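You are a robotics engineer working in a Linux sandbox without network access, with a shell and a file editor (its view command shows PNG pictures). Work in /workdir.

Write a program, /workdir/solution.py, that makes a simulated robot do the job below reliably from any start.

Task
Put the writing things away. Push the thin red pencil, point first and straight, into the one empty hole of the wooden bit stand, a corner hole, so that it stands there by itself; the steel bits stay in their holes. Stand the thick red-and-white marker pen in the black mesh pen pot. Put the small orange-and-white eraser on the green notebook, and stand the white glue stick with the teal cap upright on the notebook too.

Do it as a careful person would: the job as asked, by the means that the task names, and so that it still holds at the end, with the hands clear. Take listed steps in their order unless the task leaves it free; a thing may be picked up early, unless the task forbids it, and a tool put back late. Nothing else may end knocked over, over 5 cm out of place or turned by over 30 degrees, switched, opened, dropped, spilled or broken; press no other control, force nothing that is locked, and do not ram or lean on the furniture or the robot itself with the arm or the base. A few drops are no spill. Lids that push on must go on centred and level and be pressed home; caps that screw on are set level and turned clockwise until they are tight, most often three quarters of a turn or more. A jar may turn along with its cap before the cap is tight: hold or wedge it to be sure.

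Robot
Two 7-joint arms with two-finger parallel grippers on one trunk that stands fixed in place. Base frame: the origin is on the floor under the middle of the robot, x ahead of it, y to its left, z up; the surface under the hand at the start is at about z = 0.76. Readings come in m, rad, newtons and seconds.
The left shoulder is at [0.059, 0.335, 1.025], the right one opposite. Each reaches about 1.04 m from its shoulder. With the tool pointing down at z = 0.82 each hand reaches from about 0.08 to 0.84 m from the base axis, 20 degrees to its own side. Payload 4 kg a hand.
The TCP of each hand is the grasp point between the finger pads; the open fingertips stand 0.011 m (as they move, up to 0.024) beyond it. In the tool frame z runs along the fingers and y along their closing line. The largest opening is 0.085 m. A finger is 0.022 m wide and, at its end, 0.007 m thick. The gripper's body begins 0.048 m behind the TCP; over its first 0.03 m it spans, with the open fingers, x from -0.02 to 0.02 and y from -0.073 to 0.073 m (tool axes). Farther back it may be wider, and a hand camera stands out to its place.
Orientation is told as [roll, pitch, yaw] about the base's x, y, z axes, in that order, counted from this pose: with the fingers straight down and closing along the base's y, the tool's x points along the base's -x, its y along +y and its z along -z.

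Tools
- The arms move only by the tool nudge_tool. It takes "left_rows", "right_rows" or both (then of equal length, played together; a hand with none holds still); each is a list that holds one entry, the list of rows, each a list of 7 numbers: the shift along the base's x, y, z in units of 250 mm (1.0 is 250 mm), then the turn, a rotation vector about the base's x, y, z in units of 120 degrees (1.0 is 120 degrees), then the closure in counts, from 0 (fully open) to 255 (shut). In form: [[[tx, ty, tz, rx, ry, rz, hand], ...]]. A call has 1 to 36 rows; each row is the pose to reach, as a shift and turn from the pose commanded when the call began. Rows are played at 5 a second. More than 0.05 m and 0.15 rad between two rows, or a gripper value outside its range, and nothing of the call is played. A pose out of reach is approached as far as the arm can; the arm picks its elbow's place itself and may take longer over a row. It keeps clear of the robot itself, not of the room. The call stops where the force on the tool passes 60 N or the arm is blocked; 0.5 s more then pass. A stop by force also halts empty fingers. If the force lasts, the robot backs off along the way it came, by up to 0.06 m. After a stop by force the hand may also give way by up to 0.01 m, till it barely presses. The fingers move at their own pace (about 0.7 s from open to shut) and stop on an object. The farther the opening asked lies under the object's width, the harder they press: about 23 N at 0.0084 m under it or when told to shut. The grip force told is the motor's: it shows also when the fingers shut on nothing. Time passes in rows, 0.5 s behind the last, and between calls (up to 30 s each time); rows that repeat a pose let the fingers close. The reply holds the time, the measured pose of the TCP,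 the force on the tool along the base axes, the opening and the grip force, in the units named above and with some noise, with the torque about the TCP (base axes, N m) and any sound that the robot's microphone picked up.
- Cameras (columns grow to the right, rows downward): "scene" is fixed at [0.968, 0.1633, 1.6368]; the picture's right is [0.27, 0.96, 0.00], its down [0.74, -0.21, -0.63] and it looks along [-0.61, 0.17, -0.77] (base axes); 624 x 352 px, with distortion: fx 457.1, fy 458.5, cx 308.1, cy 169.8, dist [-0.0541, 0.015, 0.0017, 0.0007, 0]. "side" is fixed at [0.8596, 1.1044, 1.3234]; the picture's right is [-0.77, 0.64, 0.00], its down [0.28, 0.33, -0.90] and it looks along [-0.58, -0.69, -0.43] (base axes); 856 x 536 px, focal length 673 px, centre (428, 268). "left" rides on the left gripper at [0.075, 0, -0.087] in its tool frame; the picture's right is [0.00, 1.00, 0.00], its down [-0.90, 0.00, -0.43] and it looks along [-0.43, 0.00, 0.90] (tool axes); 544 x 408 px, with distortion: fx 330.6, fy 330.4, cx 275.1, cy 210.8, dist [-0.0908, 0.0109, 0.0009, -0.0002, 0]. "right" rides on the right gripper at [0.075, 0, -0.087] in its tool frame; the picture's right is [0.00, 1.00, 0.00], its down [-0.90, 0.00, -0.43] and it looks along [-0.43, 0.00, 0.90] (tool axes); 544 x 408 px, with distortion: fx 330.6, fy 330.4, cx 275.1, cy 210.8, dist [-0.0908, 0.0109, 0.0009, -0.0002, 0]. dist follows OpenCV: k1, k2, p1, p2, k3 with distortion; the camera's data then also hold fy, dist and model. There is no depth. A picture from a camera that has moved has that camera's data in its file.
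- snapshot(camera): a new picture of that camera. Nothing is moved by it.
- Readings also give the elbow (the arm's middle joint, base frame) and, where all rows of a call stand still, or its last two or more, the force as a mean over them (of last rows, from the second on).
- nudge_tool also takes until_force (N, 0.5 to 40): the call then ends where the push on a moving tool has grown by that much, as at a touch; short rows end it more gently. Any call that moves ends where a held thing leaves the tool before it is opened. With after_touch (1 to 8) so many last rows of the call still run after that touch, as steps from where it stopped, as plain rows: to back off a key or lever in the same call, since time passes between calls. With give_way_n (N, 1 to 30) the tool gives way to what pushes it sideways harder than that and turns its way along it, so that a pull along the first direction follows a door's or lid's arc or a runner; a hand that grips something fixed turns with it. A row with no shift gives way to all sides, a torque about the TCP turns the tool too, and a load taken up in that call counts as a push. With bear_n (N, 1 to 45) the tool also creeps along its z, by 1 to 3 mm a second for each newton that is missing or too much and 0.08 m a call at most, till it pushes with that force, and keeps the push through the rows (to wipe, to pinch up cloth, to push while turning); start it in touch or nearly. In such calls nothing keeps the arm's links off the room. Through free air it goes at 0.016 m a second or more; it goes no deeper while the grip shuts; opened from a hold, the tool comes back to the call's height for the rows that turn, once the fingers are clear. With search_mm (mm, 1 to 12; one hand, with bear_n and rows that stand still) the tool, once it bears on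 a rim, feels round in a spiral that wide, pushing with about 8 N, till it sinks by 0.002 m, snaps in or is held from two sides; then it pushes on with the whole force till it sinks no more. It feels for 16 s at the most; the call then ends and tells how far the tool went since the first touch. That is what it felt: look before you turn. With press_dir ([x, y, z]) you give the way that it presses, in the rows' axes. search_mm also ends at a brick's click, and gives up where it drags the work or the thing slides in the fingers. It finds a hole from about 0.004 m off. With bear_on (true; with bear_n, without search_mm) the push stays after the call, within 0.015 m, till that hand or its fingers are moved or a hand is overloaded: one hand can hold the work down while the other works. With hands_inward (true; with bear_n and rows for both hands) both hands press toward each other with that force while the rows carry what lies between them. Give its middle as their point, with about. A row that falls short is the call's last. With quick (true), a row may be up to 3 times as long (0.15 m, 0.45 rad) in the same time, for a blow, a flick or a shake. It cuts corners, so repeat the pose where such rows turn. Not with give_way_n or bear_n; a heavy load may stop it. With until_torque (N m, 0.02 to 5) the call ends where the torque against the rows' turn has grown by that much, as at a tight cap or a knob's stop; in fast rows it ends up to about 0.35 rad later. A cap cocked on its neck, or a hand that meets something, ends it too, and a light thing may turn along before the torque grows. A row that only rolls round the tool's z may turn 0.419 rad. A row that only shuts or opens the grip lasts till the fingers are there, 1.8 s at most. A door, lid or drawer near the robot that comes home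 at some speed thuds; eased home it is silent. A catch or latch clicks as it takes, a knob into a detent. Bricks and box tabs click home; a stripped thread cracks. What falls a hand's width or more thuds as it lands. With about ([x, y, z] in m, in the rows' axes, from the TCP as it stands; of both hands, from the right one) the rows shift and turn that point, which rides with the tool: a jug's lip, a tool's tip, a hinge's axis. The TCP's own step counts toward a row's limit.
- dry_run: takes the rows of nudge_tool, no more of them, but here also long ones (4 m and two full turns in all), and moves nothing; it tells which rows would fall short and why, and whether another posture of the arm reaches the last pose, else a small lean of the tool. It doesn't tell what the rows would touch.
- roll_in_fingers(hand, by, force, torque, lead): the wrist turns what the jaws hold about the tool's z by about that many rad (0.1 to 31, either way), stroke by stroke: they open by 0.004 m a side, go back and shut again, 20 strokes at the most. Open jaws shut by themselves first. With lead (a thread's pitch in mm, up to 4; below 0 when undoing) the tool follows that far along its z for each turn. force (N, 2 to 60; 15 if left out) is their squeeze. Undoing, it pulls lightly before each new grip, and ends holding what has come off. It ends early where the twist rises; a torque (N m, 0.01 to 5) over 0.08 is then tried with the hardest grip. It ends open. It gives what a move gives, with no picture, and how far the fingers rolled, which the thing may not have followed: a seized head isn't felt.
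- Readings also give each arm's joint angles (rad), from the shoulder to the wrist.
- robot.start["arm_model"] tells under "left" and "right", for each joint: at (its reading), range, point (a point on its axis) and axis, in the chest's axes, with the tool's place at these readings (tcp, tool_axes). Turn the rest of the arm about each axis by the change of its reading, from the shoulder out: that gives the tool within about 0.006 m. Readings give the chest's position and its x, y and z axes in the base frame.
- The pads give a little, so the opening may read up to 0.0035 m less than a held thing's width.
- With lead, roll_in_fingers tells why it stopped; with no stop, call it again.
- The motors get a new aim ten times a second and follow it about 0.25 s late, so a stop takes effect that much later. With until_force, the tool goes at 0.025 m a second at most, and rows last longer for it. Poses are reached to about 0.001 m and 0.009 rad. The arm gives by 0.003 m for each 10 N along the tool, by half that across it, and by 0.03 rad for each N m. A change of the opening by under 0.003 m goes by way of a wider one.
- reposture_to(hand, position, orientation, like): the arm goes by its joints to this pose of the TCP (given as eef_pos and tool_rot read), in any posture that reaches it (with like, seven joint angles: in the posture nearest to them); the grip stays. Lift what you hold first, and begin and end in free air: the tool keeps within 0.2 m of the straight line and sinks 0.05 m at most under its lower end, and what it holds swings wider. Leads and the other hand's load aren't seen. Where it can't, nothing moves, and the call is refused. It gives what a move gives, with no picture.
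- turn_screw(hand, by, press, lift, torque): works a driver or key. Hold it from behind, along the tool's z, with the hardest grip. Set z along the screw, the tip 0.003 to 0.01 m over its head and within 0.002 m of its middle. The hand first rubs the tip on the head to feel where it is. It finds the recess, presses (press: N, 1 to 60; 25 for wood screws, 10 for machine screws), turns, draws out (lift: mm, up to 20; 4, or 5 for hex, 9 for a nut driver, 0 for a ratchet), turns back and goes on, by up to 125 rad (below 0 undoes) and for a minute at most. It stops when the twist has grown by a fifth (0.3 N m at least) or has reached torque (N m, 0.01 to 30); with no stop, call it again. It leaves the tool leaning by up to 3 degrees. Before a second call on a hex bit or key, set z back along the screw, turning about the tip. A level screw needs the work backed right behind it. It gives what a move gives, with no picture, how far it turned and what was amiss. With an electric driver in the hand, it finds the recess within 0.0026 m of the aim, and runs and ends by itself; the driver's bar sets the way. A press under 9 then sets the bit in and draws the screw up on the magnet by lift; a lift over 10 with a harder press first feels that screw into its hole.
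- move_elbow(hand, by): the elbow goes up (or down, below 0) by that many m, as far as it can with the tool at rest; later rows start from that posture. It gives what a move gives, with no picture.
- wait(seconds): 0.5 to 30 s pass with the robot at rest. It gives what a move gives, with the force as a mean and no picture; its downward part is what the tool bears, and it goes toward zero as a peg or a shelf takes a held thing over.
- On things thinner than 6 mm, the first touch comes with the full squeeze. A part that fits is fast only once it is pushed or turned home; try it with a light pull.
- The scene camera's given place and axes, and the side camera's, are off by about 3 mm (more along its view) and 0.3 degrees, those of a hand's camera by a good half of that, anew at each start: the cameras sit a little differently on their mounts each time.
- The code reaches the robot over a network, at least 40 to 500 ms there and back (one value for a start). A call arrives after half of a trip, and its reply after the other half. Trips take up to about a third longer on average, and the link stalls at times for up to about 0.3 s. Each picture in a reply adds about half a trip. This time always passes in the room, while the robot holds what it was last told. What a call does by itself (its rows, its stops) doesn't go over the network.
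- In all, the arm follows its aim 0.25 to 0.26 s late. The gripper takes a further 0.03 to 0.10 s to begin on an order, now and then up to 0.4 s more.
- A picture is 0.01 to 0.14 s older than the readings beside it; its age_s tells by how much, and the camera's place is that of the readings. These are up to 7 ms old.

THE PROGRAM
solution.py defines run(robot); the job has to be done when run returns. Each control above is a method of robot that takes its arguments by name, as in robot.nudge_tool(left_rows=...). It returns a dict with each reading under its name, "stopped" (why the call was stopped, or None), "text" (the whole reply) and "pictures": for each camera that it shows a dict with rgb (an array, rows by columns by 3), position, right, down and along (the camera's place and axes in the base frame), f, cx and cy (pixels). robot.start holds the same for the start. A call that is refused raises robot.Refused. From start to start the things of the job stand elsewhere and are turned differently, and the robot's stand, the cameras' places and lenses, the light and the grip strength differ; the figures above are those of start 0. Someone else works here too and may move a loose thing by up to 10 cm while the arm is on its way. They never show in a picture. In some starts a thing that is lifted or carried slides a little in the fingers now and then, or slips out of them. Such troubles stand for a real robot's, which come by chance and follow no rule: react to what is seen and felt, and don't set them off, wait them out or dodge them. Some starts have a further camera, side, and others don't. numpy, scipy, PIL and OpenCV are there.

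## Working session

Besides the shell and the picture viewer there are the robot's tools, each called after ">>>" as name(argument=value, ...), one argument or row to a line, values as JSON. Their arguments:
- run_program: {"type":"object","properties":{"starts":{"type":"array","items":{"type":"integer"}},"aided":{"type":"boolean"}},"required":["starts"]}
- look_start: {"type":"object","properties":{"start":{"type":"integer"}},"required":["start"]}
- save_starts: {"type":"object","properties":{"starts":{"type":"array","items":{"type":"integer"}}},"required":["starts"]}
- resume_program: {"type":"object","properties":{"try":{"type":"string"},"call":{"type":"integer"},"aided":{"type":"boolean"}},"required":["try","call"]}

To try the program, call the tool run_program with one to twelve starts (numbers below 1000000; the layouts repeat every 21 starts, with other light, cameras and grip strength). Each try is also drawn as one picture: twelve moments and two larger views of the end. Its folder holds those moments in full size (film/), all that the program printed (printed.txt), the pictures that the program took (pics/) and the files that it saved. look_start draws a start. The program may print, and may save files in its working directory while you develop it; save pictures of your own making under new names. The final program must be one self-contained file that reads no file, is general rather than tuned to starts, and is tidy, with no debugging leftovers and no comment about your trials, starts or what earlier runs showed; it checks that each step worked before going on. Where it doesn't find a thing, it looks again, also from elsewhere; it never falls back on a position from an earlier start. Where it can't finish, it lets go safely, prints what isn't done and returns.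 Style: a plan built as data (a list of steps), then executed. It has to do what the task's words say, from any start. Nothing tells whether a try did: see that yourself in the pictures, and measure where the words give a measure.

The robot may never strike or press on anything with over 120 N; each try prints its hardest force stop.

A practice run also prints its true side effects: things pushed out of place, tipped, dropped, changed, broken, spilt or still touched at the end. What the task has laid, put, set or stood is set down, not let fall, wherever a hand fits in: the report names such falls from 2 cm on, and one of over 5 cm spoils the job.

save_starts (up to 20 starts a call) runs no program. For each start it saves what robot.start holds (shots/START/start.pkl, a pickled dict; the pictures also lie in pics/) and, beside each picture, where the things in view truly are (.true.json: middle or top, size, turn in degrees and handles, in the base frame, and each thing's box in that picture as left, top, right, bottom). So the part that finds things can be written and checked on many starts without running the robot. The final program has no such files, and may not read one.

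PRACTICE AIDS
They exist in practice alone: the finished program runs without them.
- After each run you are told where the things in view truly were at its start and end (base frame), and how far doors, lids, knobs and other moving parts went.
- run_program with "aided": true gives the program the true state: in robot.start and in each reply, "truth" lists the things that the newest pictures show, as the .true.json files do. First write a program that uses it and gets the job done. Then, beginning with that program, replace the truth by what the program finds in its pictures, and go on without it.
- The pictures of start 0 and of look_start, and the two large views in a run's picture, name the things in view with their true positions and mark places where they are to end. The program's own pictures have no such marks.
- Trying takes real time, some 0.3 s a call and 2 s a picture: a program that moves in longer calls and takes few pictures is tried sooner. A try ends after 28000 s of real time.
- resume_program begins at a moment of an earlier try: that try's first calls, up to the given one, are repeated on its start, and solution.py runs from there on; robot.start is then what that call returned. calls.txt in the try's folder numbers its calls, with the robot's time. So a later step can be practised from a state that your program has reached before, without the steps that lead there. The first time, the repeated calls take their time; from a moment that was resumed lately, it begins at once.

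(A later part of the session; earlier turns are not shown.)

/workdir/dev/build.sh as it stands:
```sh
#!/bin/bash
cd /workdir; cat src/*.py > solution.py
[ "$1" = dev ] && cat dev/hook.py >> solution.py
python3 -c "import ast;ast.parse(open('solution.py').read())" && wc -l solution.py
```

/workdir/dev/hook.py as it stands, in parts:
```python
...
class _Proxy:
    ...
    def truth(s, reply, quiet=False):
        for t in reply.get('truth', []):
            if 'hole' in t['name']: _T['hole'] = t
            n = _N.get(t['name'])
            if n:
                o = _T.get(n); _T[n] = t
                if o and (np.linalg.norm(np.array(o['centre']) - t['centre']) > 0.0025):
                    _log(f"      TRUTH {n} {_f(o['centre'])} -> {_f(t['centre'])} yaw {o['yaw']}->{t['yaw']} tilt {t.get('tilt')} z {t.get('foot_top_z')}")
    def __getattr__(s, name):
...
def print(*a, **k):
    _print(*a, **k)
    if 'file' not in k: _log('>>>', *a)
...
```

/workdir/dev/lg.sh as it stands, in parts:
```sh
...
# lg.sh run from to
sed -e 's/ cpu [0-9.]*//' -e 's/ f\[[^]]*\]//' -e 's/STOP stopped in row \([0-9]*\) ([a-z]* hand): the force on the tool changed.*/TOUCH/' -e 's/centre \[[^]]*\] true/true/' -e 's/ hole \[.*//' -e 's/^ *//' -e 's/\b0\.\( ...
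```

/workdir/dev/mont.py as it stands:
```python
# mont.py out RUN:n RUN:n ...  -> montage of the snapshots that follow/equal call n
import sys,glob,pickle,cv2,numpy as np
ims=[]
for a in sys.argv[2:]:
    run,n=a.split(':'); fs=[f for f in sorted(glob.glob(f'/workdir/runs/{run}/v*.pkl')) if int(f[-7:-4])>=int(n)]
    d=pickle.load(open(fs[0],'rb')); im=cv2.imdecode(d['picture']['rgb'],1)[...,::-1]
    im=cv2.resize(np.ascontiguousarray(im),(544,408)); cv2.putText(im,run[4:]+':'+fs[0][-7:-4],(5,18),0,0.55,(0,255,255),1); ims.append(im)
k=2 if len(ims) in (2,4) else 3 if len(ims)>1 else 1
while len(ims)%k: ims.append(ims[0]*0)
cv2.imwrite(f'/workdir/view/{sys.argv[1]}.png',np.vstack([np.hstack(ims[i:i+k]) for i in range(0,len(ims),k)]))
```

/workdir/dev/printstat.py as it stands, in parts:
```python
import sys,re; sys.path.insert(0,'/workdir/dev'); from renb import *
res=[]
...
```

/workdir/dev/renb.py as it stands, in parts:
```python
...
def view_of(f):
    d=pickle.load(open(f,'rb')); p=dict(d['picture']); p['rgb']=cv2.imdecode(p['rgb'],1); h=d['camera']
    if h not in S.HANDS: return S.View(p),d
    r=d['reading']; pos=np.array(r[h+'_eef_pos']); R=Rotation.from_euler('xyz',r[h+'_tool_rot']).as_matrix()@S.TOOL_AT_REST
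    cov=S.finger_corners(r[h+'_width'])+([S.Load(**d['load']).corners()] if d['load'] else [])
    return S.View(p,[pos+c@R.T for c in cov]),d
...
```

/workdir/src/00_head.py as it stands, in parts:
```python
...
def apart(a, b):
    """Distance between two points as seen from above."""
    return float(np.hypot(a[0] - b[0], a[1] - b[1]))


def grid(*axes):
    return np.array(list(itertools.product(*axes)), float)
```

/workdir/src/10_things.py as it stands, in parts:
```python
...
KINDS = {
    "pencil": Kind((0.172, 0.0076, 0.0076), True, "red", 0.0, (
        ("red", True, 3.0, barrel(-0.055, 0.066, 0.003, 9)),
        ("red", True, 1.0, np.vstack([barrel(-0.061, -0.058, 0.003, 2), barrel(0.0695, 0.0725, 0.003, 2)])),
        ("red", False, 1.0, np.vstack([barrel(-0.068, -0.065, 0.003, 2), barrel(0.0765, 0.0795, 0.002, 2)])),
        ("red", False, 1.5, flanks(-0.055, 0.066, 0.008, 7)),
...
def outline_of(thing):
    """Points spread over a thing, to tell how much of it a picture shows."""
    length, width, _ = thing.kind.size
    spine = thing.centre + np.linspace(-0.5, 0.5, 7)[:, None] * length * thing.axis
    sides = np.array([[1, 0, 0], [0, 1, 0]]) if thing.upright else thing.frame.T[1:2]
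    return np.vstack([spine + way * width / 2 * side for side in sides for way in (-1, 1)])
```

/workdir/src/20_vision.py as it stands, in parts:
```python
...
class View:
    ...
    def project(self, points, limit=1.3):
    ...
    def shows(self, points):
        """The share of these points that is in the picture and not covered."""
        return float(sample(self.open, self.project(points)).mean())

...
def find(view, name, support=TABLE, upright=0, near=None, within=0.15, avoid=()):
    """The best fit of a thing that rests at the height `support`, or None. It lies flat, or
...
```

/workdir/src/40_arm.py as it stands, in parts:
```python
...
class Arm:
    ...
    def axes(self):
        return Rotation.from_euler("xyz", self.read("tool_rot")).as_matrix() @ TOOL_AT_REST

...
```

>>> run_program(
  starts=[162,163,164,165,166,167,168,169,170,171,172,173],
  aided=true,
)

```text
start 162: the program ran to its end; ended at 230 s after 150 calls; force stops 0; side effects: none; picture: runs/044_start162/film.png
truly, at the start (base frame, m): pencil middle [0.544, -0.049, 0.764], turned -135.0 degrees; stand hole for the size eight star bit top [0.661, -0.056, 0.77], turned -135.0 degrees; marker pen middle [0.686, 0.092, 0.769], turned -135.0 degrees; pen pot middle [0.537, -0.262, 0.809], turned -13.0 degrees; eraser middle [0.776, 0.228, 0.766], turned -57.0 degrees; notebook middle [0.875, 0.006, 0.766], turned 49.0 degrees; glue stick middle [0.531, -0.012, 0.808], turned -165.0 degrees; small cross bit middle [0.593, -0.124, 0.783], turned -45.0 degrees; narrow flat bit middle [0.612, -0.142, 0.783], turned -45.0 degrees; size twenty star bit middle [0.61, -0.107, 0.783], turned -45.0 degrees; four millimetre hex bit middle [0.629, -0.125, 0.783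], turned -45.0 degrees; size fifteen star bit middle [0.627, -0.09, 0.783], turned -45.0 degrees; three millimetre hex bit middle [0.646, -0.108, 0.783], turned -45.0 degrees; bit stand middle [0.636, -0.099, 0.769], turned -135.0 degrees; size ten star bit middle [0.644, -0.073, 0.783], turned -45.0 degrees; two and a half millimetre hex bit middle [0.663, -0.091, 0.783], turned -45.0 degrees
truly, at the end (base frame, m): pencil middle [0.661, -0.058, 0.856], turned 117.0 degrees; stand hole for the size eight star bit top [0.66, -0.054, 0.77], turned -134.0 degrees; marker pen middle [0.537, -0.265, 0.831], turned -71.0 degrees; pen pot middle [0.537, -0.262, 0.809], turned -13.0 degrees; eraser middle [0.839, 0.039, 0.779], turned -57.0 degrees; notebook middle [0.875, 0.006, 0.766], turned 49.0 degrees; glue stick middle [0.895, -0.007, 0.821], turned -128.0 degrees
  the pencil slipped out of the fingers

start 163: the program ran to its end; ended at 156 s after 106 calls; force stops 0; side effects: none; picture: runs/044_start163/film.png
truly, at the start (base frame, m): pencil middle [0.544, 0.021, 0.764], turned -135.0 degrees; stand hole for the size eight star bit top [0.661, 0.015, 0.77], turned -135.0 degrees; marker pen middle [0.686, 0.163, 0.769], turned -135.0 degrees; pen pot middle [0.498, -0.226, 0.809], turned 71.0 degrees; eraser middle [0.836, 0.364, 0.766], turned -159.0 degrees; notebook middle [0.928, -0.006, 0.766], turned -122.0 degrees; glue stick middle [0.355, -0.211, 0.808], turned -70.0 degrees; small cross bit middle [0.593, -0.053, 0.783], turned -45.0 degrees; narrow flat bit middle [0.612, -0.071, 0.783], turned -45.0 degrees; size twenty star bit middle [0.61, -0.036, 0.783], turned -45.0 degrees; four millimetre hex bit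 middle [0.629, -0.054, 0.783], turned -45.0 degrees; right slotted screw middle [0.6, -0.297, 0.777], turned -129.0 degrees; left slotted screw middle [0.615, -0.278, 0.777], turned -129.0 degrees; size fifteen star bit middle [0.627, -0.019, 0.783], turned -45.0 degrees; screw test block middle [0.622, -0.269, 0.77], turned -129.0 degrees; three millimetre hex bit middle [0.646, -0.037, 0.783], turned -45.0 degrees
truly, at the end (base frame, m): pencil middle [0.662, 0.012, 0.856], turned 107.0 degrees; stand hole for the size eight star bit top [0.661, 0.015, 0.77], turned -135.0 degrees; marker pen middle [0.497, -0.225, 0.831], turned -103.0 degrees; pen pot middle [0.498, -0.226, 0.809], turned 71.0 degrees; eraser middle [0.881, 0.016, 0.779], turned 163.0 degrees; notebook middle [0.928, -0.006, 0.766], turned -122.0 degrees; glue stick middle [0.944, -0.027, 0.821], turned 31.0 degrees; right lamp switch middle [0.606, -0.982, 1.124], turned to 9.0 degrees (shut -9.0, open 9.0)
truly, parts that move: right lamp switch turns from -9 (shut) to 9 (open) degrees: 9 at the start, 9 to 9 on the way, 9 at the end

start 164: the program ran to its end; ended at 160 s after 104 calls; force stops 0; side effects: none; picture: runs/044_start164/film.png
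truly, at the start (base frame, m): pencil middle [0.32, 0.35, 0.764], turned -90.0 degrees; stand hole for the size eight star bit top [0.407, 0.428, 0.77], turned -90.0 degrees; marker pen middle [0.32, 0.55, 0.769], turned -90.0 degrees; pen pot middle [0.394, 0.202, 0.809], turned 10.0 degrees; eraser middle [0.318, 0.878, 0.766], turned 28.0 degrees; notebook middle [0.55, 0.579, 0.766], turned -6.0 degrees; glue stick middle [0.283, 0.297, 0.808], turned 32.0 degrees; size ten star bit middle [0.407, 0.404, 0.783], turned 0.0 degrees; size fifteen star bit middle [0.407, 0.38, 0.783], turned 0.0 degrees; size twenty star bit middle [0.407, 0.356, 0.783], turned 0.0 degrees; two and a half millimetre hex bit middle [0.433, 0.404, 0.783], turned 0.0 degrees; three millimetre hex bit middle [0.433, 0.38, 0.783], turned 0.0 degrees; two millimetre hex bit middle [0.433, 0.428, 0.783], turned 0.0 degrees; small cross bit middle [0.407, 0.332, 0.783], turned 0.0 degrees; four millimetre hex bit middle [0.433, 0.356, 0.783], turned 0.0 degrees; narrow flat bit middle [0.433, 0.332, 0.783], turned 0.0 degrees
truly, at the end (base frame, m): pencil middle [0.404, 0.429, 0.856], turned -7.0 degrees; stand hole for the size eight star bit top [0.407, 0.428, 0.77], turned -90.0 degrees; marker pen middle [0.391, 0.195, 0.831], turned 72.0 degrees; pen pot middle [0.394, 0.202, 0.809], turned 10.0 degrees; eraser middle [0.558, 0.625, 0.779], turned 86.0 degrees; notebook middle [0.55, 0.579, 0.766], turned -6.0 degrees; glue stick middle [0.549, 0.556, 0.821], turned -5.0 degrees

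start 165: the program ran to its end; ended at 149 s after 99 calls; force stops 0; side effects: none; picture: runs/044_start165/film.png
truly, at the start (base frame, m): pencil middle [0.57, -0.2, 0.764], turned -90.0 degrees; stand hole for the size eight star bit top [0.657, -0.122, 0.77], turned -90.0 degrees; marker pen middle [0.57, 0.0, 0.769], turned -90.0 degrees; pen pot middle [0.618, -0.362, 0.809], turned 174.0 degrees; eraser middle [0.595, 0.394, 0.766], turned 117.0 degrees; notebook middle [0.732, 0.089, 0.766], turned -52.0 degrees; glue stick middle [0.652, -0.44, 0.808], turned -62.0 degrees; two millimetre hex bit middle [0.683, -0.122, 0.783], turned 0.0 degrees; size ten star bit middle [0.657, -0.146, 0.783], turned 0.0 degrees
truly, at the end (base frame, m): pencil middle [0.66, -0.125, 0.856], turned 146.0 degrees; stand hole for the size eight star bit top [0.657, -0.122, 0.77], turned -90.0 degrees; marker pen middle [0.617, -0.365, 0.831], turned -71.0 degrees; pen pot middle [0.618, -0.362, 0.809], turned 174.0 degrees; eraser middle [0.771, 0.117, 0.779], turned 99.0 degrees; notebook middle [0.732, 0.089, 0.766], turned -52.0 degrees; glue stick middle [0.712, 0.07, 0.821], turned -127.0 degrees
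truly, parts that move: calliper slide slides from 0 (shut) to 100 (open) mm: -0 at the start, -0 to -0 on the way, -0 at the end

start 166: the program ran to its end; ended at 169 s after 127 calls; force stops 0; side effects: none; picture: runs/044_start166/film.png
truly, at the start (base frame, m): pencil middle [0.544, 0.021, 0.764], turned -135.0 degrees; stand hole for the size eight star bit top [0.661, 0.015, 0.77], turned -135.0 degrees; marker pen middle [0.686, 0.163, 0.769], turned -135.0 degrees; pen pot middle [0.4, -0.081, 0.809], turned -59.0 degrees; eraser middle [0.617, 0.153, 0.766], turned 51.0 degrees; notebook middle [0.881, 0.038, 0.766], turned -136.0 degrees; glue stick middle [0.37, -0.192, 0.808], turned -119.0 degrees; small cross bit middle [0.593, -0.053, 0.783], turned -45.0 degrees; narrow flat bit middle [0.612, -0.071, 0.783], turned -45.0 degrees; size twenty star bit middle [0.61, -0.036, 0.783], turned -45.0 degrees; right slotted screw middle [0.6, -0.297, 0.777], turned -129.0 degrees; left slotted screw middle [0.615, -0.278, 0.777], turned -129.0 degrees; four millimetre hex bit middle [0.629, -0.054, 0.783], turned -45.0 degrees; right cross screw middle [0.63, -0.259, 0.777], turned -129.0 degrees; left cross screw middle [0.645, -0.241, 0.777], turned -129.0 degrees; screw test block middle [0.622, -0.269, 0.77], turned -129.0 degrees
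truly, at the end (base frame, m): pencil middle [0.661, 0.011, 0.856], turned 106.0 degrees; stand hole for the size eight star bit top [0.661, 0.015, 0.77], turned -135.0 degrees; marker pen middle [0.398, -0.081, 0.831], turned -115.0 degrees; pen pot middle [0.4, -0.081, 0.809], turned -59.0 degrees; eraser middle [0.863, 0.092, 0.779], turned -1.0 degrees; notebook middle [0.881, 0.038, 0.766], turned -136.0 degrees; glue stick middle [0.896, 0.017, 0.821], turned -157.0 degrees
  the glue slipped out of the fingers

start 167: the program ran to its end; ended at 238 s after 145 calls; force stops 0; side effects: flat screwdriver was pushed out of place; cross screwdriver was pushed out of place; picture: runs/044_start167/film.png
truly, at the start (base frame, m): pencil middle [0.509, -0.014, 0.764], turned -135.0 degrees; stand hole for the size eight star bit top [0.626, -0.02, 0.77], turned -135.0 degrees; marker pen middle [0.651, 0.127, 0.769], turned -135.0 degrees; pen pot middle [0.446, -0.242, 0.809], turned 59.0 degrees; eraser middle [0.706, 0.245, 0.766], turned 24.0 degrees; notebook middle [0.849, -0.09, 0.766], turned -130.0 degrees; glue stick middle [0.513, -0.059, 0.808], turned -147.0 degrees; small cross bit middle [0.558, -0.088, 0.783], turned -45.0 degrees; narrow flat bit middle [0.576, -0.107, 0.783], turned -45.0 degrees; screw test block middle [0.587, -0.304, 0.77], turned -129.0 degrees; size twenty star bit middle [0.575, -0.071, 0.783], turned -45.0 degrees; four millimetre hex bit middle [0.593, -0.09, 0.783], turned -45.0 degrees; size ten star bit middle [0.609, -0.037, 0.783], turned -45.0 degrees; size fifteen star bit middle [0.592, -0.054, 0.783], turned -45.0 degrees; three millimetre hex bit middle [0.61, -0.073, 0.783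], turned -45.0 degrees; bit stand middle [0.601, -0.064, 0.769], turned -135.0 degrees
truly, at the end (base frame, m): pencil middle [0.626, -0.025, 0.856], turned 97.0 degrees; stand hole for the size eight star bit top [0.626, -0.021, 0.77], turned -135.0 degrees; marker pen middle [0.446, -0.243, 0.831], turned -101.0 degrees; pen pot middle [0.446, -0.242, 0.809], turned 59.0 degrees; eraser middle [0.719, 0.185, 0.766], turned 14.0 degrees; notebook middle [0.849, -0.09, 0.766], turned -130.0 degrees; glue stick middle [0.86, -0.109, 0.821], turned 157.0 degrees; right lamp switch middle [0.571, -1.017, 1.124], turned to 9.0 degrees (shut -9.0, open 9.0); ring light switch middle [0.61, -0.978, 1.124], turned to 9.0 degrees (shut -9.0, open 9.0)
truly, parts that move: right lamp switch turns from -9 (shut) to 9 (open) degrees: 9 at the start, 9 to 9 on the way, 9 at the end; ring light switch turns from -9 (shut) to 9 (open) degrees: 9 at the start, 9 to 9 on the way, 9 at the end
  the eraser slipped out of the fingers

start 168: the program ran to its end; ended at 158 s after 107 calls; force stops 0; side effects: none; picture: runs/044_start168/film.png
truly, at the start (base frame, m): pencil middle [0.32, 0.35, 0.764], turned -90.0 degrees; stand hole for the size eight star bit top [0.407, 0.428, 0.77], turned -90.0 degrees; marker pen middle [0.32, 0.55, 0.769], turned -90.0 degrees; pen pot middle [0.39, 0.243, 0.809], turned 107.0 degrees; eraser middle [0.33, 0.765, 0.766], turned -62.0 degrees; notebook middle [0.55, 0.592, 0.766], turned 88.0 degrees; glue stick middle [0.436, 0.132, 0.808], turned 0.0 degrees; two millimetre hex bit middle [0.433, 0.428, 0.783], turned 0.0 degrees; two and a half millimetre hex bit middle [0.433, 0.404, 0.783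], turned 0.0 degrees; size ten star bit middle [0.407, 0.404, 0.783], turned 0.0 degrees; cross screwdriver middle [0.604, 0.415, 0.771], turned 3.0 degrees; three millimetre hex bit middle [0.433, 0.38, 0.783], turned 0.0 degrees; size fifteen star bit middle [0.407, 0.38, 0.783], turned 0.0 degrees; bit stand middle [0.42, 0.38, 0.769], turned -90.0 degrees; four millimetre hex bit middle [0.433, 0.356, 0.783], turned 0.0 degrees; size twenty star bit middle [0.407, 0.356, 0.783], turned 0.0 degrees
truly, at the end (base frame, m): pencil middle [0.412, 0.425, 0.856], turned 149.0 degrees; stand hole for the size eight star bit top [0.408, 0.428, 0.77], turned -90.0 degrees; marker pen middle [0.387, 0.239, 0.831], turned 71.0 degrees; pen pot middle [0.39, 0.243, 0.809], turned 107.0 degrees; eraser middle [0.499, 0.597, 0.779], turned -45.0 degrees; notebook middle [0.55, 0.592, 0.766], turned 88.0 degrees; glue stick middle [0.576, 0.593, 0.821], turned -77.0 degrees
  the left arm fell short of its goal
  and the left arm fell short of its goal

start 169: the program ran to its end; ended at 143 s after 103 calls; force stops 0; side effects: none; picture: runs/044_start169/film.png
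truly, at the start (base frame, m): pencil middle [0.37, 0.45, 0.764], turned -90.0 degrees; stand hole for the size eight star bit top [0.457, 0.528, 0.77], turned -90.0 degrees; marker pen middle [0.37, 0.65, 0.769], turned -90.0 degrees; pen pot middle [0.453, 0.314, 0.809], turned -82.0 degrees; eraser middle [0.473, 0.959, 0.766], turned 131.0 degrees; notebook middle [0.625, 0.685, 0.766], turned -54.0 degrees; glue stick middle [0.337, 0.176, 0.808], turned 101.0 degrees; small cross bit middle [0.457, 0.432, 0.783], turned 0.0 degrees; size twenty star bit middle [0.457, 0.456, 0.783], turned 0.0 degrees; size fifteen star bit middle [0.457, 0.48, 0.783], turned 0.0 degrees; four millimetre hex bit middle [0.483, 0.456, 0.783], turned 0.0 degrees; three millimetre hex bit middle [0.483, 0.48, 0.783], turned 0.0 degrees; size ten star bit middle [0.457, 0.504, 0.783], turned 0.0 degrees; two and a half millimetre hex bit middle [0.483, 0.504, 0.783], turned 0.0 degrees; bit stand middle [0.47, 0.48, 0.769], turned -90.0 degrees; two millimetre hex bit middle [0.483, 0.528, 0.783], turned 0.0 degrees
truly, at the end (base frame, m): pencil middle [0.461, 0.524, 0.856], turned 139.0 degrees; stand hole for the size eight star bit top [0.457, 0.528, 0.77], turned -90.0 degrees; marker pen middle [0.451, 0.308, 0.831], turned 85.0 degrees; pen pot middle [0.453, 0.314, 0.809], turned -82.0 degrees; eraser middle [0.669, 0.707, 0.779], turned 81.0 degrees; notebook middle [0.625, 0.685, 0.766], turned -54.0 degrees; glue stick middle [0.582, 0.652, 0.821], turned -165.0 degrees

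start 170: the program ran to its end; ended at 354 s after 201 calls; force stops 0; side effects: none; picture: runs/044_start170/film.png
truly, at the start (base frame, m): pencil middle [0.544, 0.092, 0.764], turned -135.0 degrees; stand hole for the size eight star bit top [0.661, 0.086, 0.77], turned -135.0 degrees; marker pen middle [0.686, 0.233, 0.769], turned -135.0 degrees; pen pot middle [0.321, -0.083, 0.809], turned 14.0 degrees; eraser middle [0.808, 0.434, 0.766], turned 93.0 degrees; notebook middle [0.859, 0.159, 0.766], turned 45.0 degrees; glue stick middle [0.431, -0.052, 0.808], turned -30.0 degrees
truly, at the end (base frame, m): pencil middle [0.658, 0.084, 0.856], turned 36.0 degrees; stand hole for the size eight star bit top [0.662, 0.085, 0.77], turned -133.0 degrees; marker pen middle [0.319, -0.084, 0.831], turned -133.0 degrees; pen pot middle [0.321, -0.083, 0.809], turned 14.0 degrees; eraser middle [0.828, 0.196, 0.779], turned 60.0 degrees; notebook middle [0.859, 0.159, 0.766], turned 45.0 degrees; glue stick middle [0.876, 0.145, 0.821], turned 43.0 degrees; right lamp switch middle [0.606, -0.911, 1.124], turned to 9.0 degrees (shut -9.0, open 9.0); ring light switch middle [0.646, -0.872, 1.124], turned to 9.0 degrees (shut -9.0, open 9.0)
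truly, parts that move: right lamp switch turns from -9 (shut) to 9 (open) degrees: 9 at the start, 9 to 9 on the way, 9 at the end; ring light switch turns from -9 (shut) to 9 (open) degrees: 9 at the start, 9 to 9 on the way, 9 at the end
  the fingers met something on their way down to the pencil
  the fingers met something on their way down to the pencil
  the fingers met something on their way down to the pencil
  the fingers met something on their way down to the pencil
  the fingers met something on their way down to the pencil
  the fingers met something on their way down to the pencil

start 171: the program ran to its end; ended at 167 s after 101 calls; force stops 0; side effects: none; picture: runs/044_start171/film.png
truly, at the start (base frame, m): pencil middle [0.58, -0.014, 0.764], turned -135.0 degrees; stand hole for the size eight star bit top [0.697, -0.02, 0.77], turned -135.0 degrees; marker pen middle [0.721, 0.127, 0.769], turned -135.0 degrees; pen pot middle [0.354, -0.182, 0.809], turned 43.0 degrees; eraser middle [0.873, 0.152, 0.766], turned -66.0 degrees; notebook middle [0.964, -0.115, 0.766], turned -150.0 degrees; glue stick middle [0.535, -0.183, 0.808], turned -143.0 degrees; screw test block middle [0.658, -0.304, 0.77], turned -129.0 degrees; small cross bit middle [0.629, -0.088, 0.783], turned -45.0 degrees; narrow flat bit middle [0.647, -0.107, 0.783], turned -45.0 degrees; size twenty star bit middle [0.646, -0.071, 0.783], turned -45.0 degrees; magnetic bit handle middle [0.749, -0.233, 0.771], turned -44.0 degrees; three millimetre hex bit middle [0.681, -0.073, 0.783], turned -45.0 degrees; size fifteen star bit middle [0.663, -0.054, 0.783], turned -45.0 degrees; bit stand middle [0.672, -0.064, 0.769], turned -135.0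 degrees; two and a half millimetre hex bit middle [0.698, -0.056, 0.783], turned -45.0 degrees
truly, at the end (base frame, m): pencil middle [0.699, -0.025, 0.856], turned 126.0 degrees; stand hole for the size eight star bit top [0.697, -0.021, 0.77], turned -135.0 degrees; marker pen middle [0.352, -0.183, 0.831], turned -118.0 degrees; pen pot middle [0.354, -0.182, 0.809], turned 43.0 degrees; eraser middle [0.91, -0.087, 0.779], turned -46.0 degrees; notebook middle [0.964, -0.115, 0.766], turned -150.0 degrees; glue stick middle [0.943, -0.151, 0.821], turned 157.0 degrees

start 172: the program ran to its end; ended at 360 s after 211 calls; force stops 0; side effects: none; picture: runs/044_start172/film.png
truly, at the start (base frame, m): pencil middle [0.509, 0.057, 0.764], turned -135.0 degrees; stand hole for the size eight star bit top [0.626, 0.05, 0.77], turned -135.0 degrees; marker pen middle [0.651, 0.198, 0.769], turned -135.0 degrees; pen pot middle [0.414, -0.187, 0.809], turned 49.0 degrees; eraser middle [0.843, 0.456, 0.766], turned -116.0 degrees; notebook middle [0.919, -0.022, 0.766], turned -51.0 degrees; glue stick middle [0.365, -0.133, 0.808], turned -35.0 degrees; small cross bit middle [0.558, -0.018, 0.783], turned -45.0 degrees; narrow flat bit middle [0.576, -0.036, 0.783], turned -45.0 degrees; size twenty star bit middle [0.575, -0.001, 0.783], turned -45.0 degrees
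truly, at the end (base frame, m): pencil middle [0.62, 0.052, 0.856], turned -21.0 degrees; stand hole for the size eight star bit top [0.623, 0.051, 0.77], turned -134.0 degrees; marker pen middle [0.413, -0.184, 0.831], turned -117.0 degrees; pen pot middle [0.414, -0.187, 0.809], turned 49.0 degrees; eraser middle [0.882, -0.056, 0.779], turned -142.0 degrees; notebook middle [0.919, -0.022, 0.766], turned -51.0 degrees; glue stick middle [0.918, 0.012, 0.821], turned -11.0 degrees; right lamp switch middle [0.571, -0.947, 1.124], turned to 9.0 degrees (shut -9.0, open 9.0); ring light switch middle [0.61, -0.907, 1.124], turned to 9.0 degrees (shut -9.0, open 9.0); left lamp switch middle [0.65, -0.868, 1.124], turned to 9.0 degrees (shut -9.0, open 9.0)
truly, parts that move: right lamp switch turns from -9 (shut) to 9 (open) degrees: 9 at the start, 9 to 9 on the way, 9 at the end; ring light switch turns from -9 (shut) to 9 (open) degrees: 9 at the start, 9 to 9 on the way, 9 at the end; left lamp switch turns from -9 (shut) to 9 (open) degrees: 9 at the start, 9 to 9 on the way, 9 at the end
  the eraser slipped out of the fingers
  the eraser slipped out of the fingers
  the eraser lies face down
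  the eraser slipped out of the fingers

start 173: the program ran to its end; ended at 151 s after 105 calls; force stops 0; side effects: none; picture: runs/044_start173/film.png
truly, at the start (base frame, m): pencil middle [0.37, 0.4, 0.764], turned -90.0 degrees; stand hole for the size eight star bit top [0.457, 0.478, 0.77], turned -90.0 degrees; marker pen middle [0.37, 0.6, 0.769], turned -90.0 degrees; pen pot middle [0.458, 0.158, 0.809], turned 9.0 degrees; eraser middle [0.438, 0.936, 0.766], turned -69.0 degrees; notebook middle [0.543, 0.717, 0.766], turned -9.0 degrees; glue stick middle [0.3, 0.142, 0.808], turned 18.0 degrees; size ten star bit middle [0.457, 0.454, 0.783], turned 0.0 degrees; size fifteen star bit middle [0.457, 0.43, 0.783], turned 0.0 degrees; two millimetre hex bit middle [0.483, 0.478, 0.783], turned 0.0 degrees; two and a half millimetre hex bit middle [0.483, 0.454, 0.783], turned 0.0 degrees; size twenty star bit middle [0.457, 0.406, 0.783], turned 0.0 degrees; three millimetre hex bit middle [0.483, 0.43, 0.783], turned 0.0 degrees; four millimetre hex bit middle [0.483, 0.406, 0.783], turned 0.0 degrees; small cross bit middle [0.457, 0.382, 0.783], turned 0.0 degrees; bit stand middle [0.47, 0.43, 0.769], turned -90.0 degrees
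truly, at the end (base frame, m): pencil middle [0.46, 0.481, 0.856], turned -129.0 degrees; stand hole for the size eight star bit top [0.458, 0.478, 0.77], turned -90.0 degrees; marker pen middle [0.457, 0.155, 0.831], turned -87.0 degrees; pen pot middle [0.458, 0.158, 0.809], turned 9.0 degrees; eraser middle [0.551, 0.768, 0.779], turned -113.0 degrees; notebook middle [0.543, 0.717, 0.766], turned -9.0 degrees; glue stick middle [0.539, 0.689, 0.821], turned 99.0 degrees
truly, parts that move: calliper slide slides from 0 (shut) to 100 (open) mm: -0 at the start, -0 to -0 on the way, -0 at the end
```

```bash
cd /workdir && c(){ sed -e 's/ cpu [0-9.]*//' -e 's/ q\[[^]]*\]//' -e 's/STOP stopped in row \([0-9]*\) ([a-z]* hand): the force on the tool changed.*/TOUCH/' -e 's/^ *//' -e 's/\b0\.\([0-9]\)/.\1/g' | cut -c1-140; }; awk '/eraser slipped/{p=1} p' runs/044_start167/log.txt | grep -v best_route | head -60 | c; echo ======; head -62 runs/044_start170/log.txt | grep -v -E 'best_route|snap' | c
```

```text
>>>   the eraser slipped out of the fingers
#71 t121.7 nudge l n1 p[.7080 .0437 .9631] y-15 t33 w0.03 f[-.6 -.7 .2]
#72 t123.5 nudge l n5 p[.7085 .0439 1.0331] y-15 t33 w0.03 f[.6 -.2 -1.0]
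#73 snap left
TRUTH eraser [.706 .245 .766] -> [.719 .185 .766] yaw 24.0->14.0 tilt 0 z [.76, .772]
see eraser .77 [.732 -.132] err [13 -317 0] 78.8
best_grip left [.73 -.13 .79 4.76 .60] w0.022 cost 20.3
#75 t128.3 nudge l n13 p[.7254 -.0084 .8755] y-87 t40 w0.048 f[-.2 .1 -.5]
#76 snap left
see eraser .75 [.724 -.125] err [5 -310 0] 71.5
best_grip right [.72 -.14 .79 1.49 .85] w0.022 cost 22.4
#78 t135.7 nudge l n25 p[.2291 .7797 1.0537] y-60 t0 w0.048 f[.5 -1.3 -.7]
#80 t141.6 nudge r n23 p[.7227 -.1371 .8074] y85 t48 w0.0483 f[.1 -.2 -.8]
#81 snap right
see eraser .74 [.706 -.122] err [-13 -307 0] 131.9
best_grip right [.71 -.12 .78 7.26 .30] w0.062 cost 7.5
#83 t145.4 nudge r n8 p[.6543 -.1972 .9038] y56 t26 w0.0851 f[.6 .2 .2]
#84 snap right
see eraser .84 [.730 -.128] err [11 -313 0] -28.6
best_grip right [.73 -.13 .78 1.32 .85] w0.062 cost 74.2
#86 t149.0 nudge r n7 p[.7300 -.1344 .8105] y76 t49 w0.0851 f[-.4 .2 .1]
#87 snap right
see eraser .80 [.732 -.133] err [13 -318 0] -28.8
best_grip right [.73 -.14 .78 1.31 .85] w0.062 cost 67.1
#88 snap right
best_grip right [.73 -.14 .78 1.31 .85] w0.062 cost 67.1
#90 t153.4 nudge r n7 p[.6938 -.2721 .8478] y75 t52 w0.0851 f[.1 .1 .5]
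#91 snap right
see eraser .73 [.739 -.140] err [20 -325 0] -49.2
best_grip right [.74 -.14 .78 .96 .85] w0.062 cost 12.3
#93 t157.1 nudge r n7 p[.7348 -.1443 .8100] y55 t49 w0.0851 f[.9 .0 .0]
#94 snap right
see eraser .81 [.739 -.137] err [20 -322 0] -34.6
best_grip right [.74 -.14 .78 1.21 .85] w0.062 cost 60.4
#96 t160.3 nudge r n5 p[.7363 -.1434 .8080] y69 t48 w0.0851 f[1.0 .3 -.2]
#97 snap right
see eraser .81 [.738 -.135] err [19 -320 0] -27.5
best_grip right [.74 -.14 .78 1.34 .60] w0.062 cost 85.8
#99 t163.4 nudge r n5 p[.7383 -.1366 .8090] y77 t35 w0.0851 f[-.5 -.5 .6]
#100 snap right
see eraser .75 [.732 -.131] err [13 -316 0] -10.8
best_grip right [.73 -.13 .78 1.63 .60] w0.062 cost 85.9
#102 t166.5 nudge r n5 p[.7315 -.1351 .8094] y93 t34 w0.0851 f[-.3 .4 .5]
#103 snap right
see eraser .77 [.728 -.126] err [9 -311 0] -28.4
best_grip right [.73 -.13 .78 1.32 .85] w0.062 cost 67.6
#105 t169.9 nudge r n6 p[.7266 -.1307 .8101] y75 t49 w0.0764 f[.0 -.6 .2]
#106 snap right
see eraser .80 [.725 -.123] err [6 -308 0] -32.2
best_grip right [.72 -.13 .78 1.25 .85] w0.062 cost 27.1
#107 t173.1 nudge r n7 uf p[.7244 -.1289 .7817] y72 t49 w0.0853 f[-.2 .4 -.7]
#108 t174.9 nudge r n1 p[.7247 -.1282 .7877] y72 t49 w0.0242 f[.5 .0 7.2]
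#109 t176.5 nudge r n4 p[.7225 -.1292 .8223] y72 t49 w0.023 f[-.4 .1 -.8]
#111 t179.1 nudge r n6 p[.7033 -.1775 .9548] y50 t49 w0.0225 f[-.1 -.6 -.6]
#112 snap right
see notebook .94 [.849 -.090] err [-0 0 0] 1.0
#114 t182.6 nudge r n8 p[.8092 -.0595 .8309] y51 t49 w0.0225 f[-.3 .6 -.4]
#115 t185.5 nudge r n15 uf p[.8063 -.0626 .8034] y51 t49 w0.022 f[-.3 -.1 1.0] TOUCH
see eraser 1.00 [.810 -.058] err [91 -243 16] -52.7
#116 t186.7 nudge r n1 p[.8052 -.0632 .8037] y51 t49 w0.0449 f[1.1 -.1 .3]
======
see pencil .94 [.544 .095] err [-0 3 -0] -.0
see marker .92 [.686 .235] err [-0 2 0] -.6
see glue .95 [.431 -.050] up err [-0 2 0]
see eraser .95 [.811 .436] err [3 2 0] 4.7
see notebook .99 [.861 .160] err [2 1 0] .6
see glue .88 [.430 -.054] up err [-1 -2 0]
see stand .96 [.634 .039] 
see pot .67 [.318 -.086] up err [-3 -3 0]
#1 t6.6 repos l n0 p[.3810 .2590 1.1317] y180 t-0 w0.0852 f[.2 -.6 -.9]
#3 t12.0 nudge r n19 p[.2296 -.7797 1.0537] y60 t0 w0.0852 f[-.2 -1.1 -.1]
#5 t16.1 nudge l n12 p[.6612 .0866 .9087] y-120 t11 w0.0852 f[-.1 .0 .5]
see stand .97 [.633 .043] err [-3 -0 0] -1.1
see pencil .99 [.543 .095] err [-1 3 -0] 1.1
see stand .71 [.637 .042] err [1 -1 0] .6
emptiness [.92 .31 .52 .37] true 0
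best_grip left [.57 .13 .79 -2.34 .79] w0.0076 cost 8.1
#8 t19.8 nudge l n6 p[.6067 .1616 .8997] y-134 t26 w0.0339 f[.1 -.3 .3]
see pencil .96 [.544 .094] err [0 2 -0] -.2
best_grip left [.58 .12 .79 -2.36 .79] w0.0076 cost 8.1
#11 t23.5 nudge l n6 p[.5749 .1247 .8042] y-135 t45 w0.0339 f[.6 .6 -.2]
TRUTH pencil [.544 .092 .764] -> [.579 .056 .764] yaw -135.0->-134.0 tilt 0 z [.76, .768]
see pencil .85 [.579 .058] err [0 2 -0] -.6
best_grip left [.61 .09 .79 -2.35 .79] w0.0076 cost 127.6
best_grip left [.55 .03 .79 -2.35 .00] w0.0076 cost 23.2
#14 t27.7 nudge l n9 p[.5960 .0754 .9260] y-135 t0 w0.0218 f[.2 .6 .4]
see pencil 1.00 [.578 .058] err [-1 2 -0] -.1
best_grip left [.55 .03 .79 -2.34 .00] w0.0076 cost 21.8
#17 t31.3 nudge l n6 p[.5515 .0298 .8036] y-135 t-0 w0.0218 f[-.1 -.2 -.2]
see pencil .96 [.581 .060] err [2 4 -0] -.6
best_grip left [.55 .03 .79 -2.35 .00] w0.0076 cost 26.5
#19 t34.2 nudge l n10 uf p[.5550 .0331 .7940] y-135 t-0 w0.0218 f[.3 -.1 .3] TOUCH
>>>   the fingers met something on their way down to the pencil
#20 t36.2 nudge l n5 p[.5552 .0328 .8642] y-135 t-0 w0.0218 f[.1 .1 -.3]
best_grip left [.61 .09 .79 -2.35 .79] w0.0076 cost 127.7
best_grip left [.55 .03 .79 .79 .00] w0.0076 cost 26.5
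#22 t40.6 nudge l n14 p[.5593 .0384 .8977] y-35 t0 w0.0218 f[.0 .1 .9]
#23 t44.1 nudge l n13 p[.5646 .0422 .9249] y45 t-0 w0.0218 f[-.9 -.3 .2]
see pencil .99 [.580 .054] err [1 -2 -0] -.6
best_grip left [.55 .03 .79 .79 .00] w0.0076 cost 33.5
#26 t47.7 nudge l n6 p[.5532 .0275 .8056] y46 t-0 w0.0218 f[.1 -.1 -.3]
see pencil .84 [.579 .054] err [0 -2 -0] -.4
best_grip left [.55 .03 .79 .80 .00] w0.0076 cost 26.7
#28 t50.6 nudge l n10 uf p[.5521 .0265 .7968] y46 t0 w0.0218 f[.5 -1.0 .4] TOUCH
>>>   the fingers met something on their way down to the pencil
#29 t52.5 nudge l n5 p[.5519 .0275 .8673] y46 t0 w0.0218 f[.1 .8 -.6]
best_grip left [.61 .09 .79 -2.35 .79] w0.0076 cost 127.6
best_grip left [.55 .03 .79 -2.35 .30] w0.0076 cost 35.7
```

```bash
cd /workdir && python3 dev/mont.py g 044_start167:73 044_start167:84 044_start167:97 044_start170:15 044_start170:18 044_start170:27;  c(){ sed -e 's/ cpu [0-9.]*//' -e 's/ q\[[^]]*\]//' -e 's/ f\[[^]]*\]//' -e 's/STOP stopped in row \([0-9]*\) ([a-z]* hand): the force on the tool changed.*/TOUCH/' -e 's/^ *//' -e 's/\b0\.\([0-9]\)/.\1/g' | cut -c1-120; }; sed -n '63,200p' runs/044_start170/log.txt | grep -E ' uf |TRUTH|ANEW| n1 ' | c | head -20; tail -8 runs/044_start167/log.txt | c
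```

```text
#38 t72.2 nudge l n9 uf p[.5504 .0249 .7952] y46 t17 w0.0218 TOUCH
#47 t88.4 nudge l n9 uf p[.5562 .0339 .7951] y-134 t17 w0.0218 TOUCH
#69 t125.0 nudge l n9 uf p[.5565 .0327 .7970] y-134 t17 w0.0218 TOUCH
#93 t161.1 nudge l n10 uf p[.5523 .0269 .7943] y46 t0 w0.0218 TOUCH
#101 t172.9 nudge l n9 uf p[.5490 .0230 .7862] y46 t34 w0.0218 TOUCH
#102 t174.2 nudge l n1 p[.5489 .0228 .7863] y46 t34 w0.0075
see marker .84 [.444 -.242] up err [-2 1 1]
best_route to [.73 -.13 .96 -2.36 -.55] cost 5.4
#142 t231.9 nudge r n22 p[.7329 -.1251 .9635] y-135 t-32 w0.0443
#143 snap right
see eraser .75 [.783 -.104] err [64 -289 13] -118.1
see glue .90 [.855 -.113] up err [-5 -4 0]
best_route to [.23 -.78 1.05 -3.14 .00] cost 5.4
#145 t238.3 nudge r n22 p[.2328 -.7815 1.0536] y180 t-0 w0.0443
```

View /workdir/view/g.png

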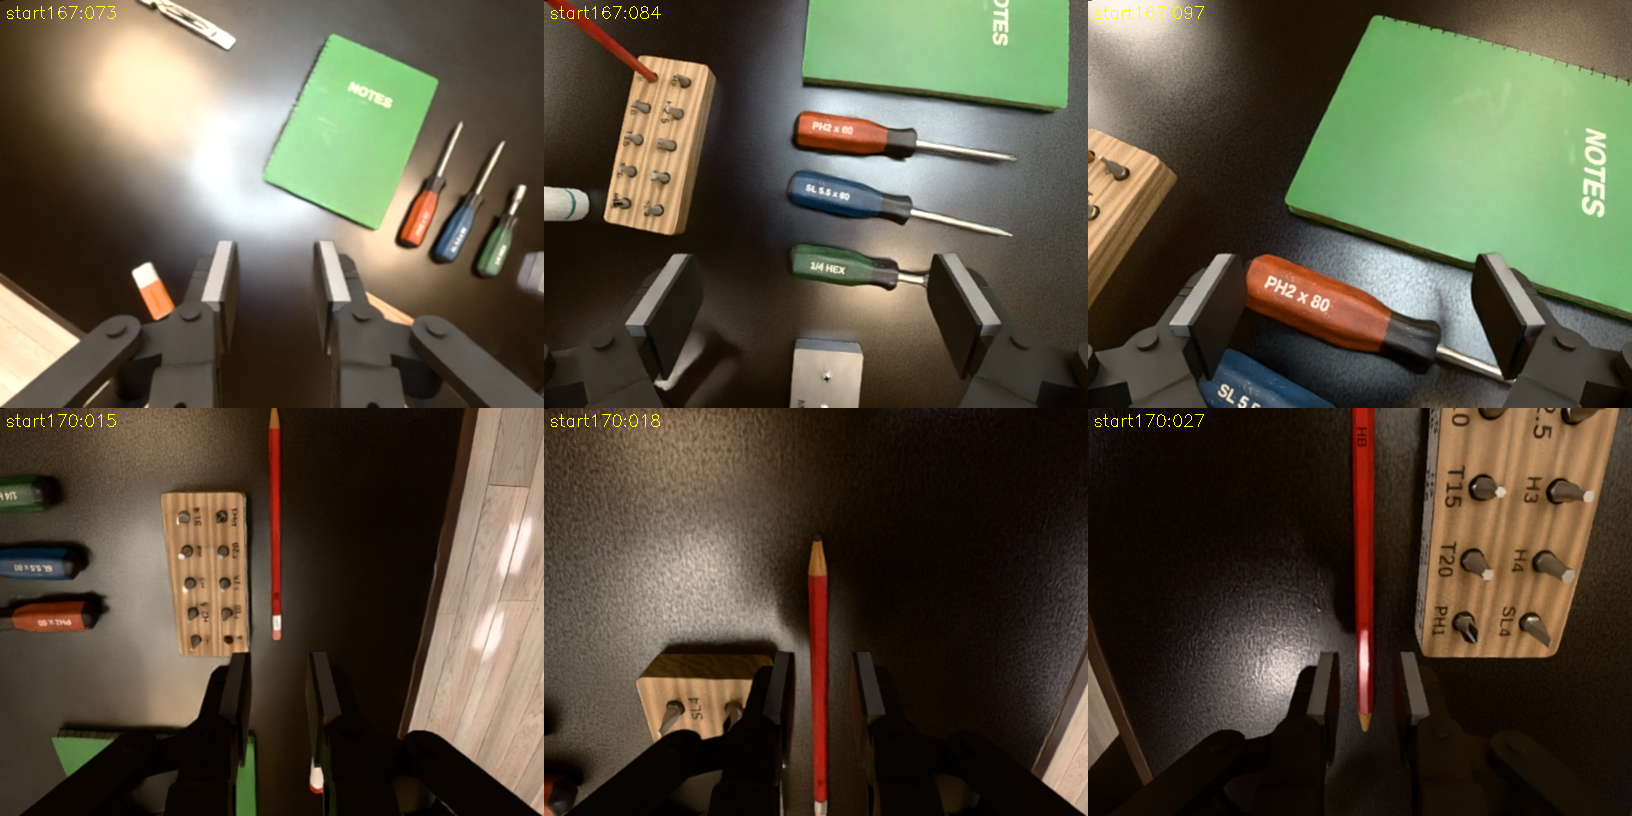

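```bash
cd /workdir && dev/build.sh >/dev/null && cat > dev/falsestat.py <<'E'
# true and best false fits per thing on recorded pictures
import sys; sys.path.insert(0,'/workdir/dev'); from renb import *
from multiprocessing import Pool
cv2.setNumThreads(1)
names=sys.argv[1].split(',')
def one(f):
    v,d=view_of(f); T=d['truth']; out=[]
    for n in names:
        if n not in T: continue
        c=np.array(T[n]['centre'],float); h=np.diff(T[n]['foot_top_z'])[0]
        if d['load'] and d['load']['name']==n: continue
        up=int(h>0.05); sup=c[2]-S.KINDS[n].size[0 if up else 2]/2
        if (abs(sup-0.76)<0.003 or abs(sup-0.773)<0.003) and v.shows(c[None])>0.5 and not (up and n!='glue'):
            t=S.find(v,n,sup,up,c,0.03)
            if t and S.apart(t.centre,c)<0.025: out.append((f[14:],d['camera'],n,'true',t.score,v.shows(S.outline_of(t)),np.linalg.norm(v.eye-t.centre),t.centre,t.axis))
        # mask the true thing (and where it could be mistaken for itself)
        box=c+S.grid((-1,1),(-1,1),(-1,1))*[0.012 if up else S.KINDS[n].size[0]/2]*1*np.array([1,1,0])+S.grid((-1,1),(-1,1),(-1,1))*np.array([0.02,0.02,h/2+0.01])
        if ((box-v.eye)@v.axes[2]).max()>0.02:
            m=np.ones_like(v.open); cv2.fillConvexPoly(m,cv2.convexHull(np.round(v.project(box,limit=9.0)).astype(np.int32)),0.0)
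            keep=v.colour[S.KINDS[n].key].copy(); v.colour[S.KINDS[n].key]*=m
        else: keep=None
        for u,_ in S.KINDS[n].stances:
            t=S.find(v,n,0.76,u)
            if t: out.append((f[14:],d['camera'],n,'false',t.score,v.shows(S.outline_of(t)),np.linalg.norm(v.eye-t.centre),t.centre,t.axis))
        if keep is not None: v.colour[S.KINDS[n].key]=keep
    return out
fs=sorted(sum([glob.glob(f'/workdir/runs/{g}_start*/v*.pkl') for g in sys.argv[2:]],[]))
with Pool(2) as p: R=sum(p.map(one,fs,8),[])
pickle.dump(R,open('/workdir/dev/falsestat.pkl','wb'))
for n in names:
  for lab,sel in (('close',lambda r:r[1] in S.HANDS and r[6]<0.36 and r[5]>0.9),('far',lambda r:r[1] in S.HANDS and r[6]>=0.36 and r[5]>0.9),('part',lambda r:r[1] in S.HANDS and r[6]<0.36 and 0.4<r[5]<=0.9),('fixed',lambda r:r[1] not in S.HANDS)):
    t=[r[4] for r in R if r[2]==n and r[3]=='true' and sel(r)]; x=[r[4] for r in R if r[2]==n and r[3]=='false' and sel(r)]
    if t and x: print(f'{n:7}{lab:6} true {len(t):4}',np.round(np.percentile(t,[0,1,5,25,50]),2),f'false {len(x):4}',np.round(np.percentile(x,[50,90,99,100]),2))
E
time timeout 570 python3 dev/falsestat.py eraser,marker,glue,pencil 044 041
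```

```text
eraser close  true  154 [0.7  0.85 0.89 0.92 0.95] false   63 [0.72 0.8  0.82 0.84]
eraser far    true  152 [0.69 0.7  0.73 0.79 0.84] false  104 [0.67 0.78 0.81 0.83]
eraser part   true   11 [0.74 0.75 0.75 0.82 0.89] false  211 [0.69 0.78 0.8  0.8 ]
eraser fixed  true   63 [0.46 0.55 0.73 0.83 0.86] false   67 [0.68 0.76 0.82 0.83]
marker close  true  204 [0.83 0.86 0.88 0.91 0.92] false  207 [0.46 0.7  0.84 0.84]
marker far    true   57 [0.85 0.86 0.88 0.91 0.93] false   96 [0.53 0.62 0.68 0.69]
marker part   true   17 [0.85 0.85 0.86 0.86 0.87] false  306 [0.59 0.73 0.81 0.82]
marker fixed  true    6 [0.72 0.72 0.72 0.72 0.79] false  198 [0.48 0.62 0.69 0.74]
glue   far    true   32 [0.78 0.79 0.83 0.91 0.94] false    4 [0.31 0.36 0.37 0.37]
pencil close  true   56 [0.85 0.85 0.87 0.92 0.95] false   12 [0.35 0.55 0.56 0.56]
pencil part   true   43 [0.8  0.8  0.81 0.85 0.91] false  144 [0.58 0.64 0.68 0.71]
real	1m14.727s
user	2m23.222s
sys	0m2.:00s
```

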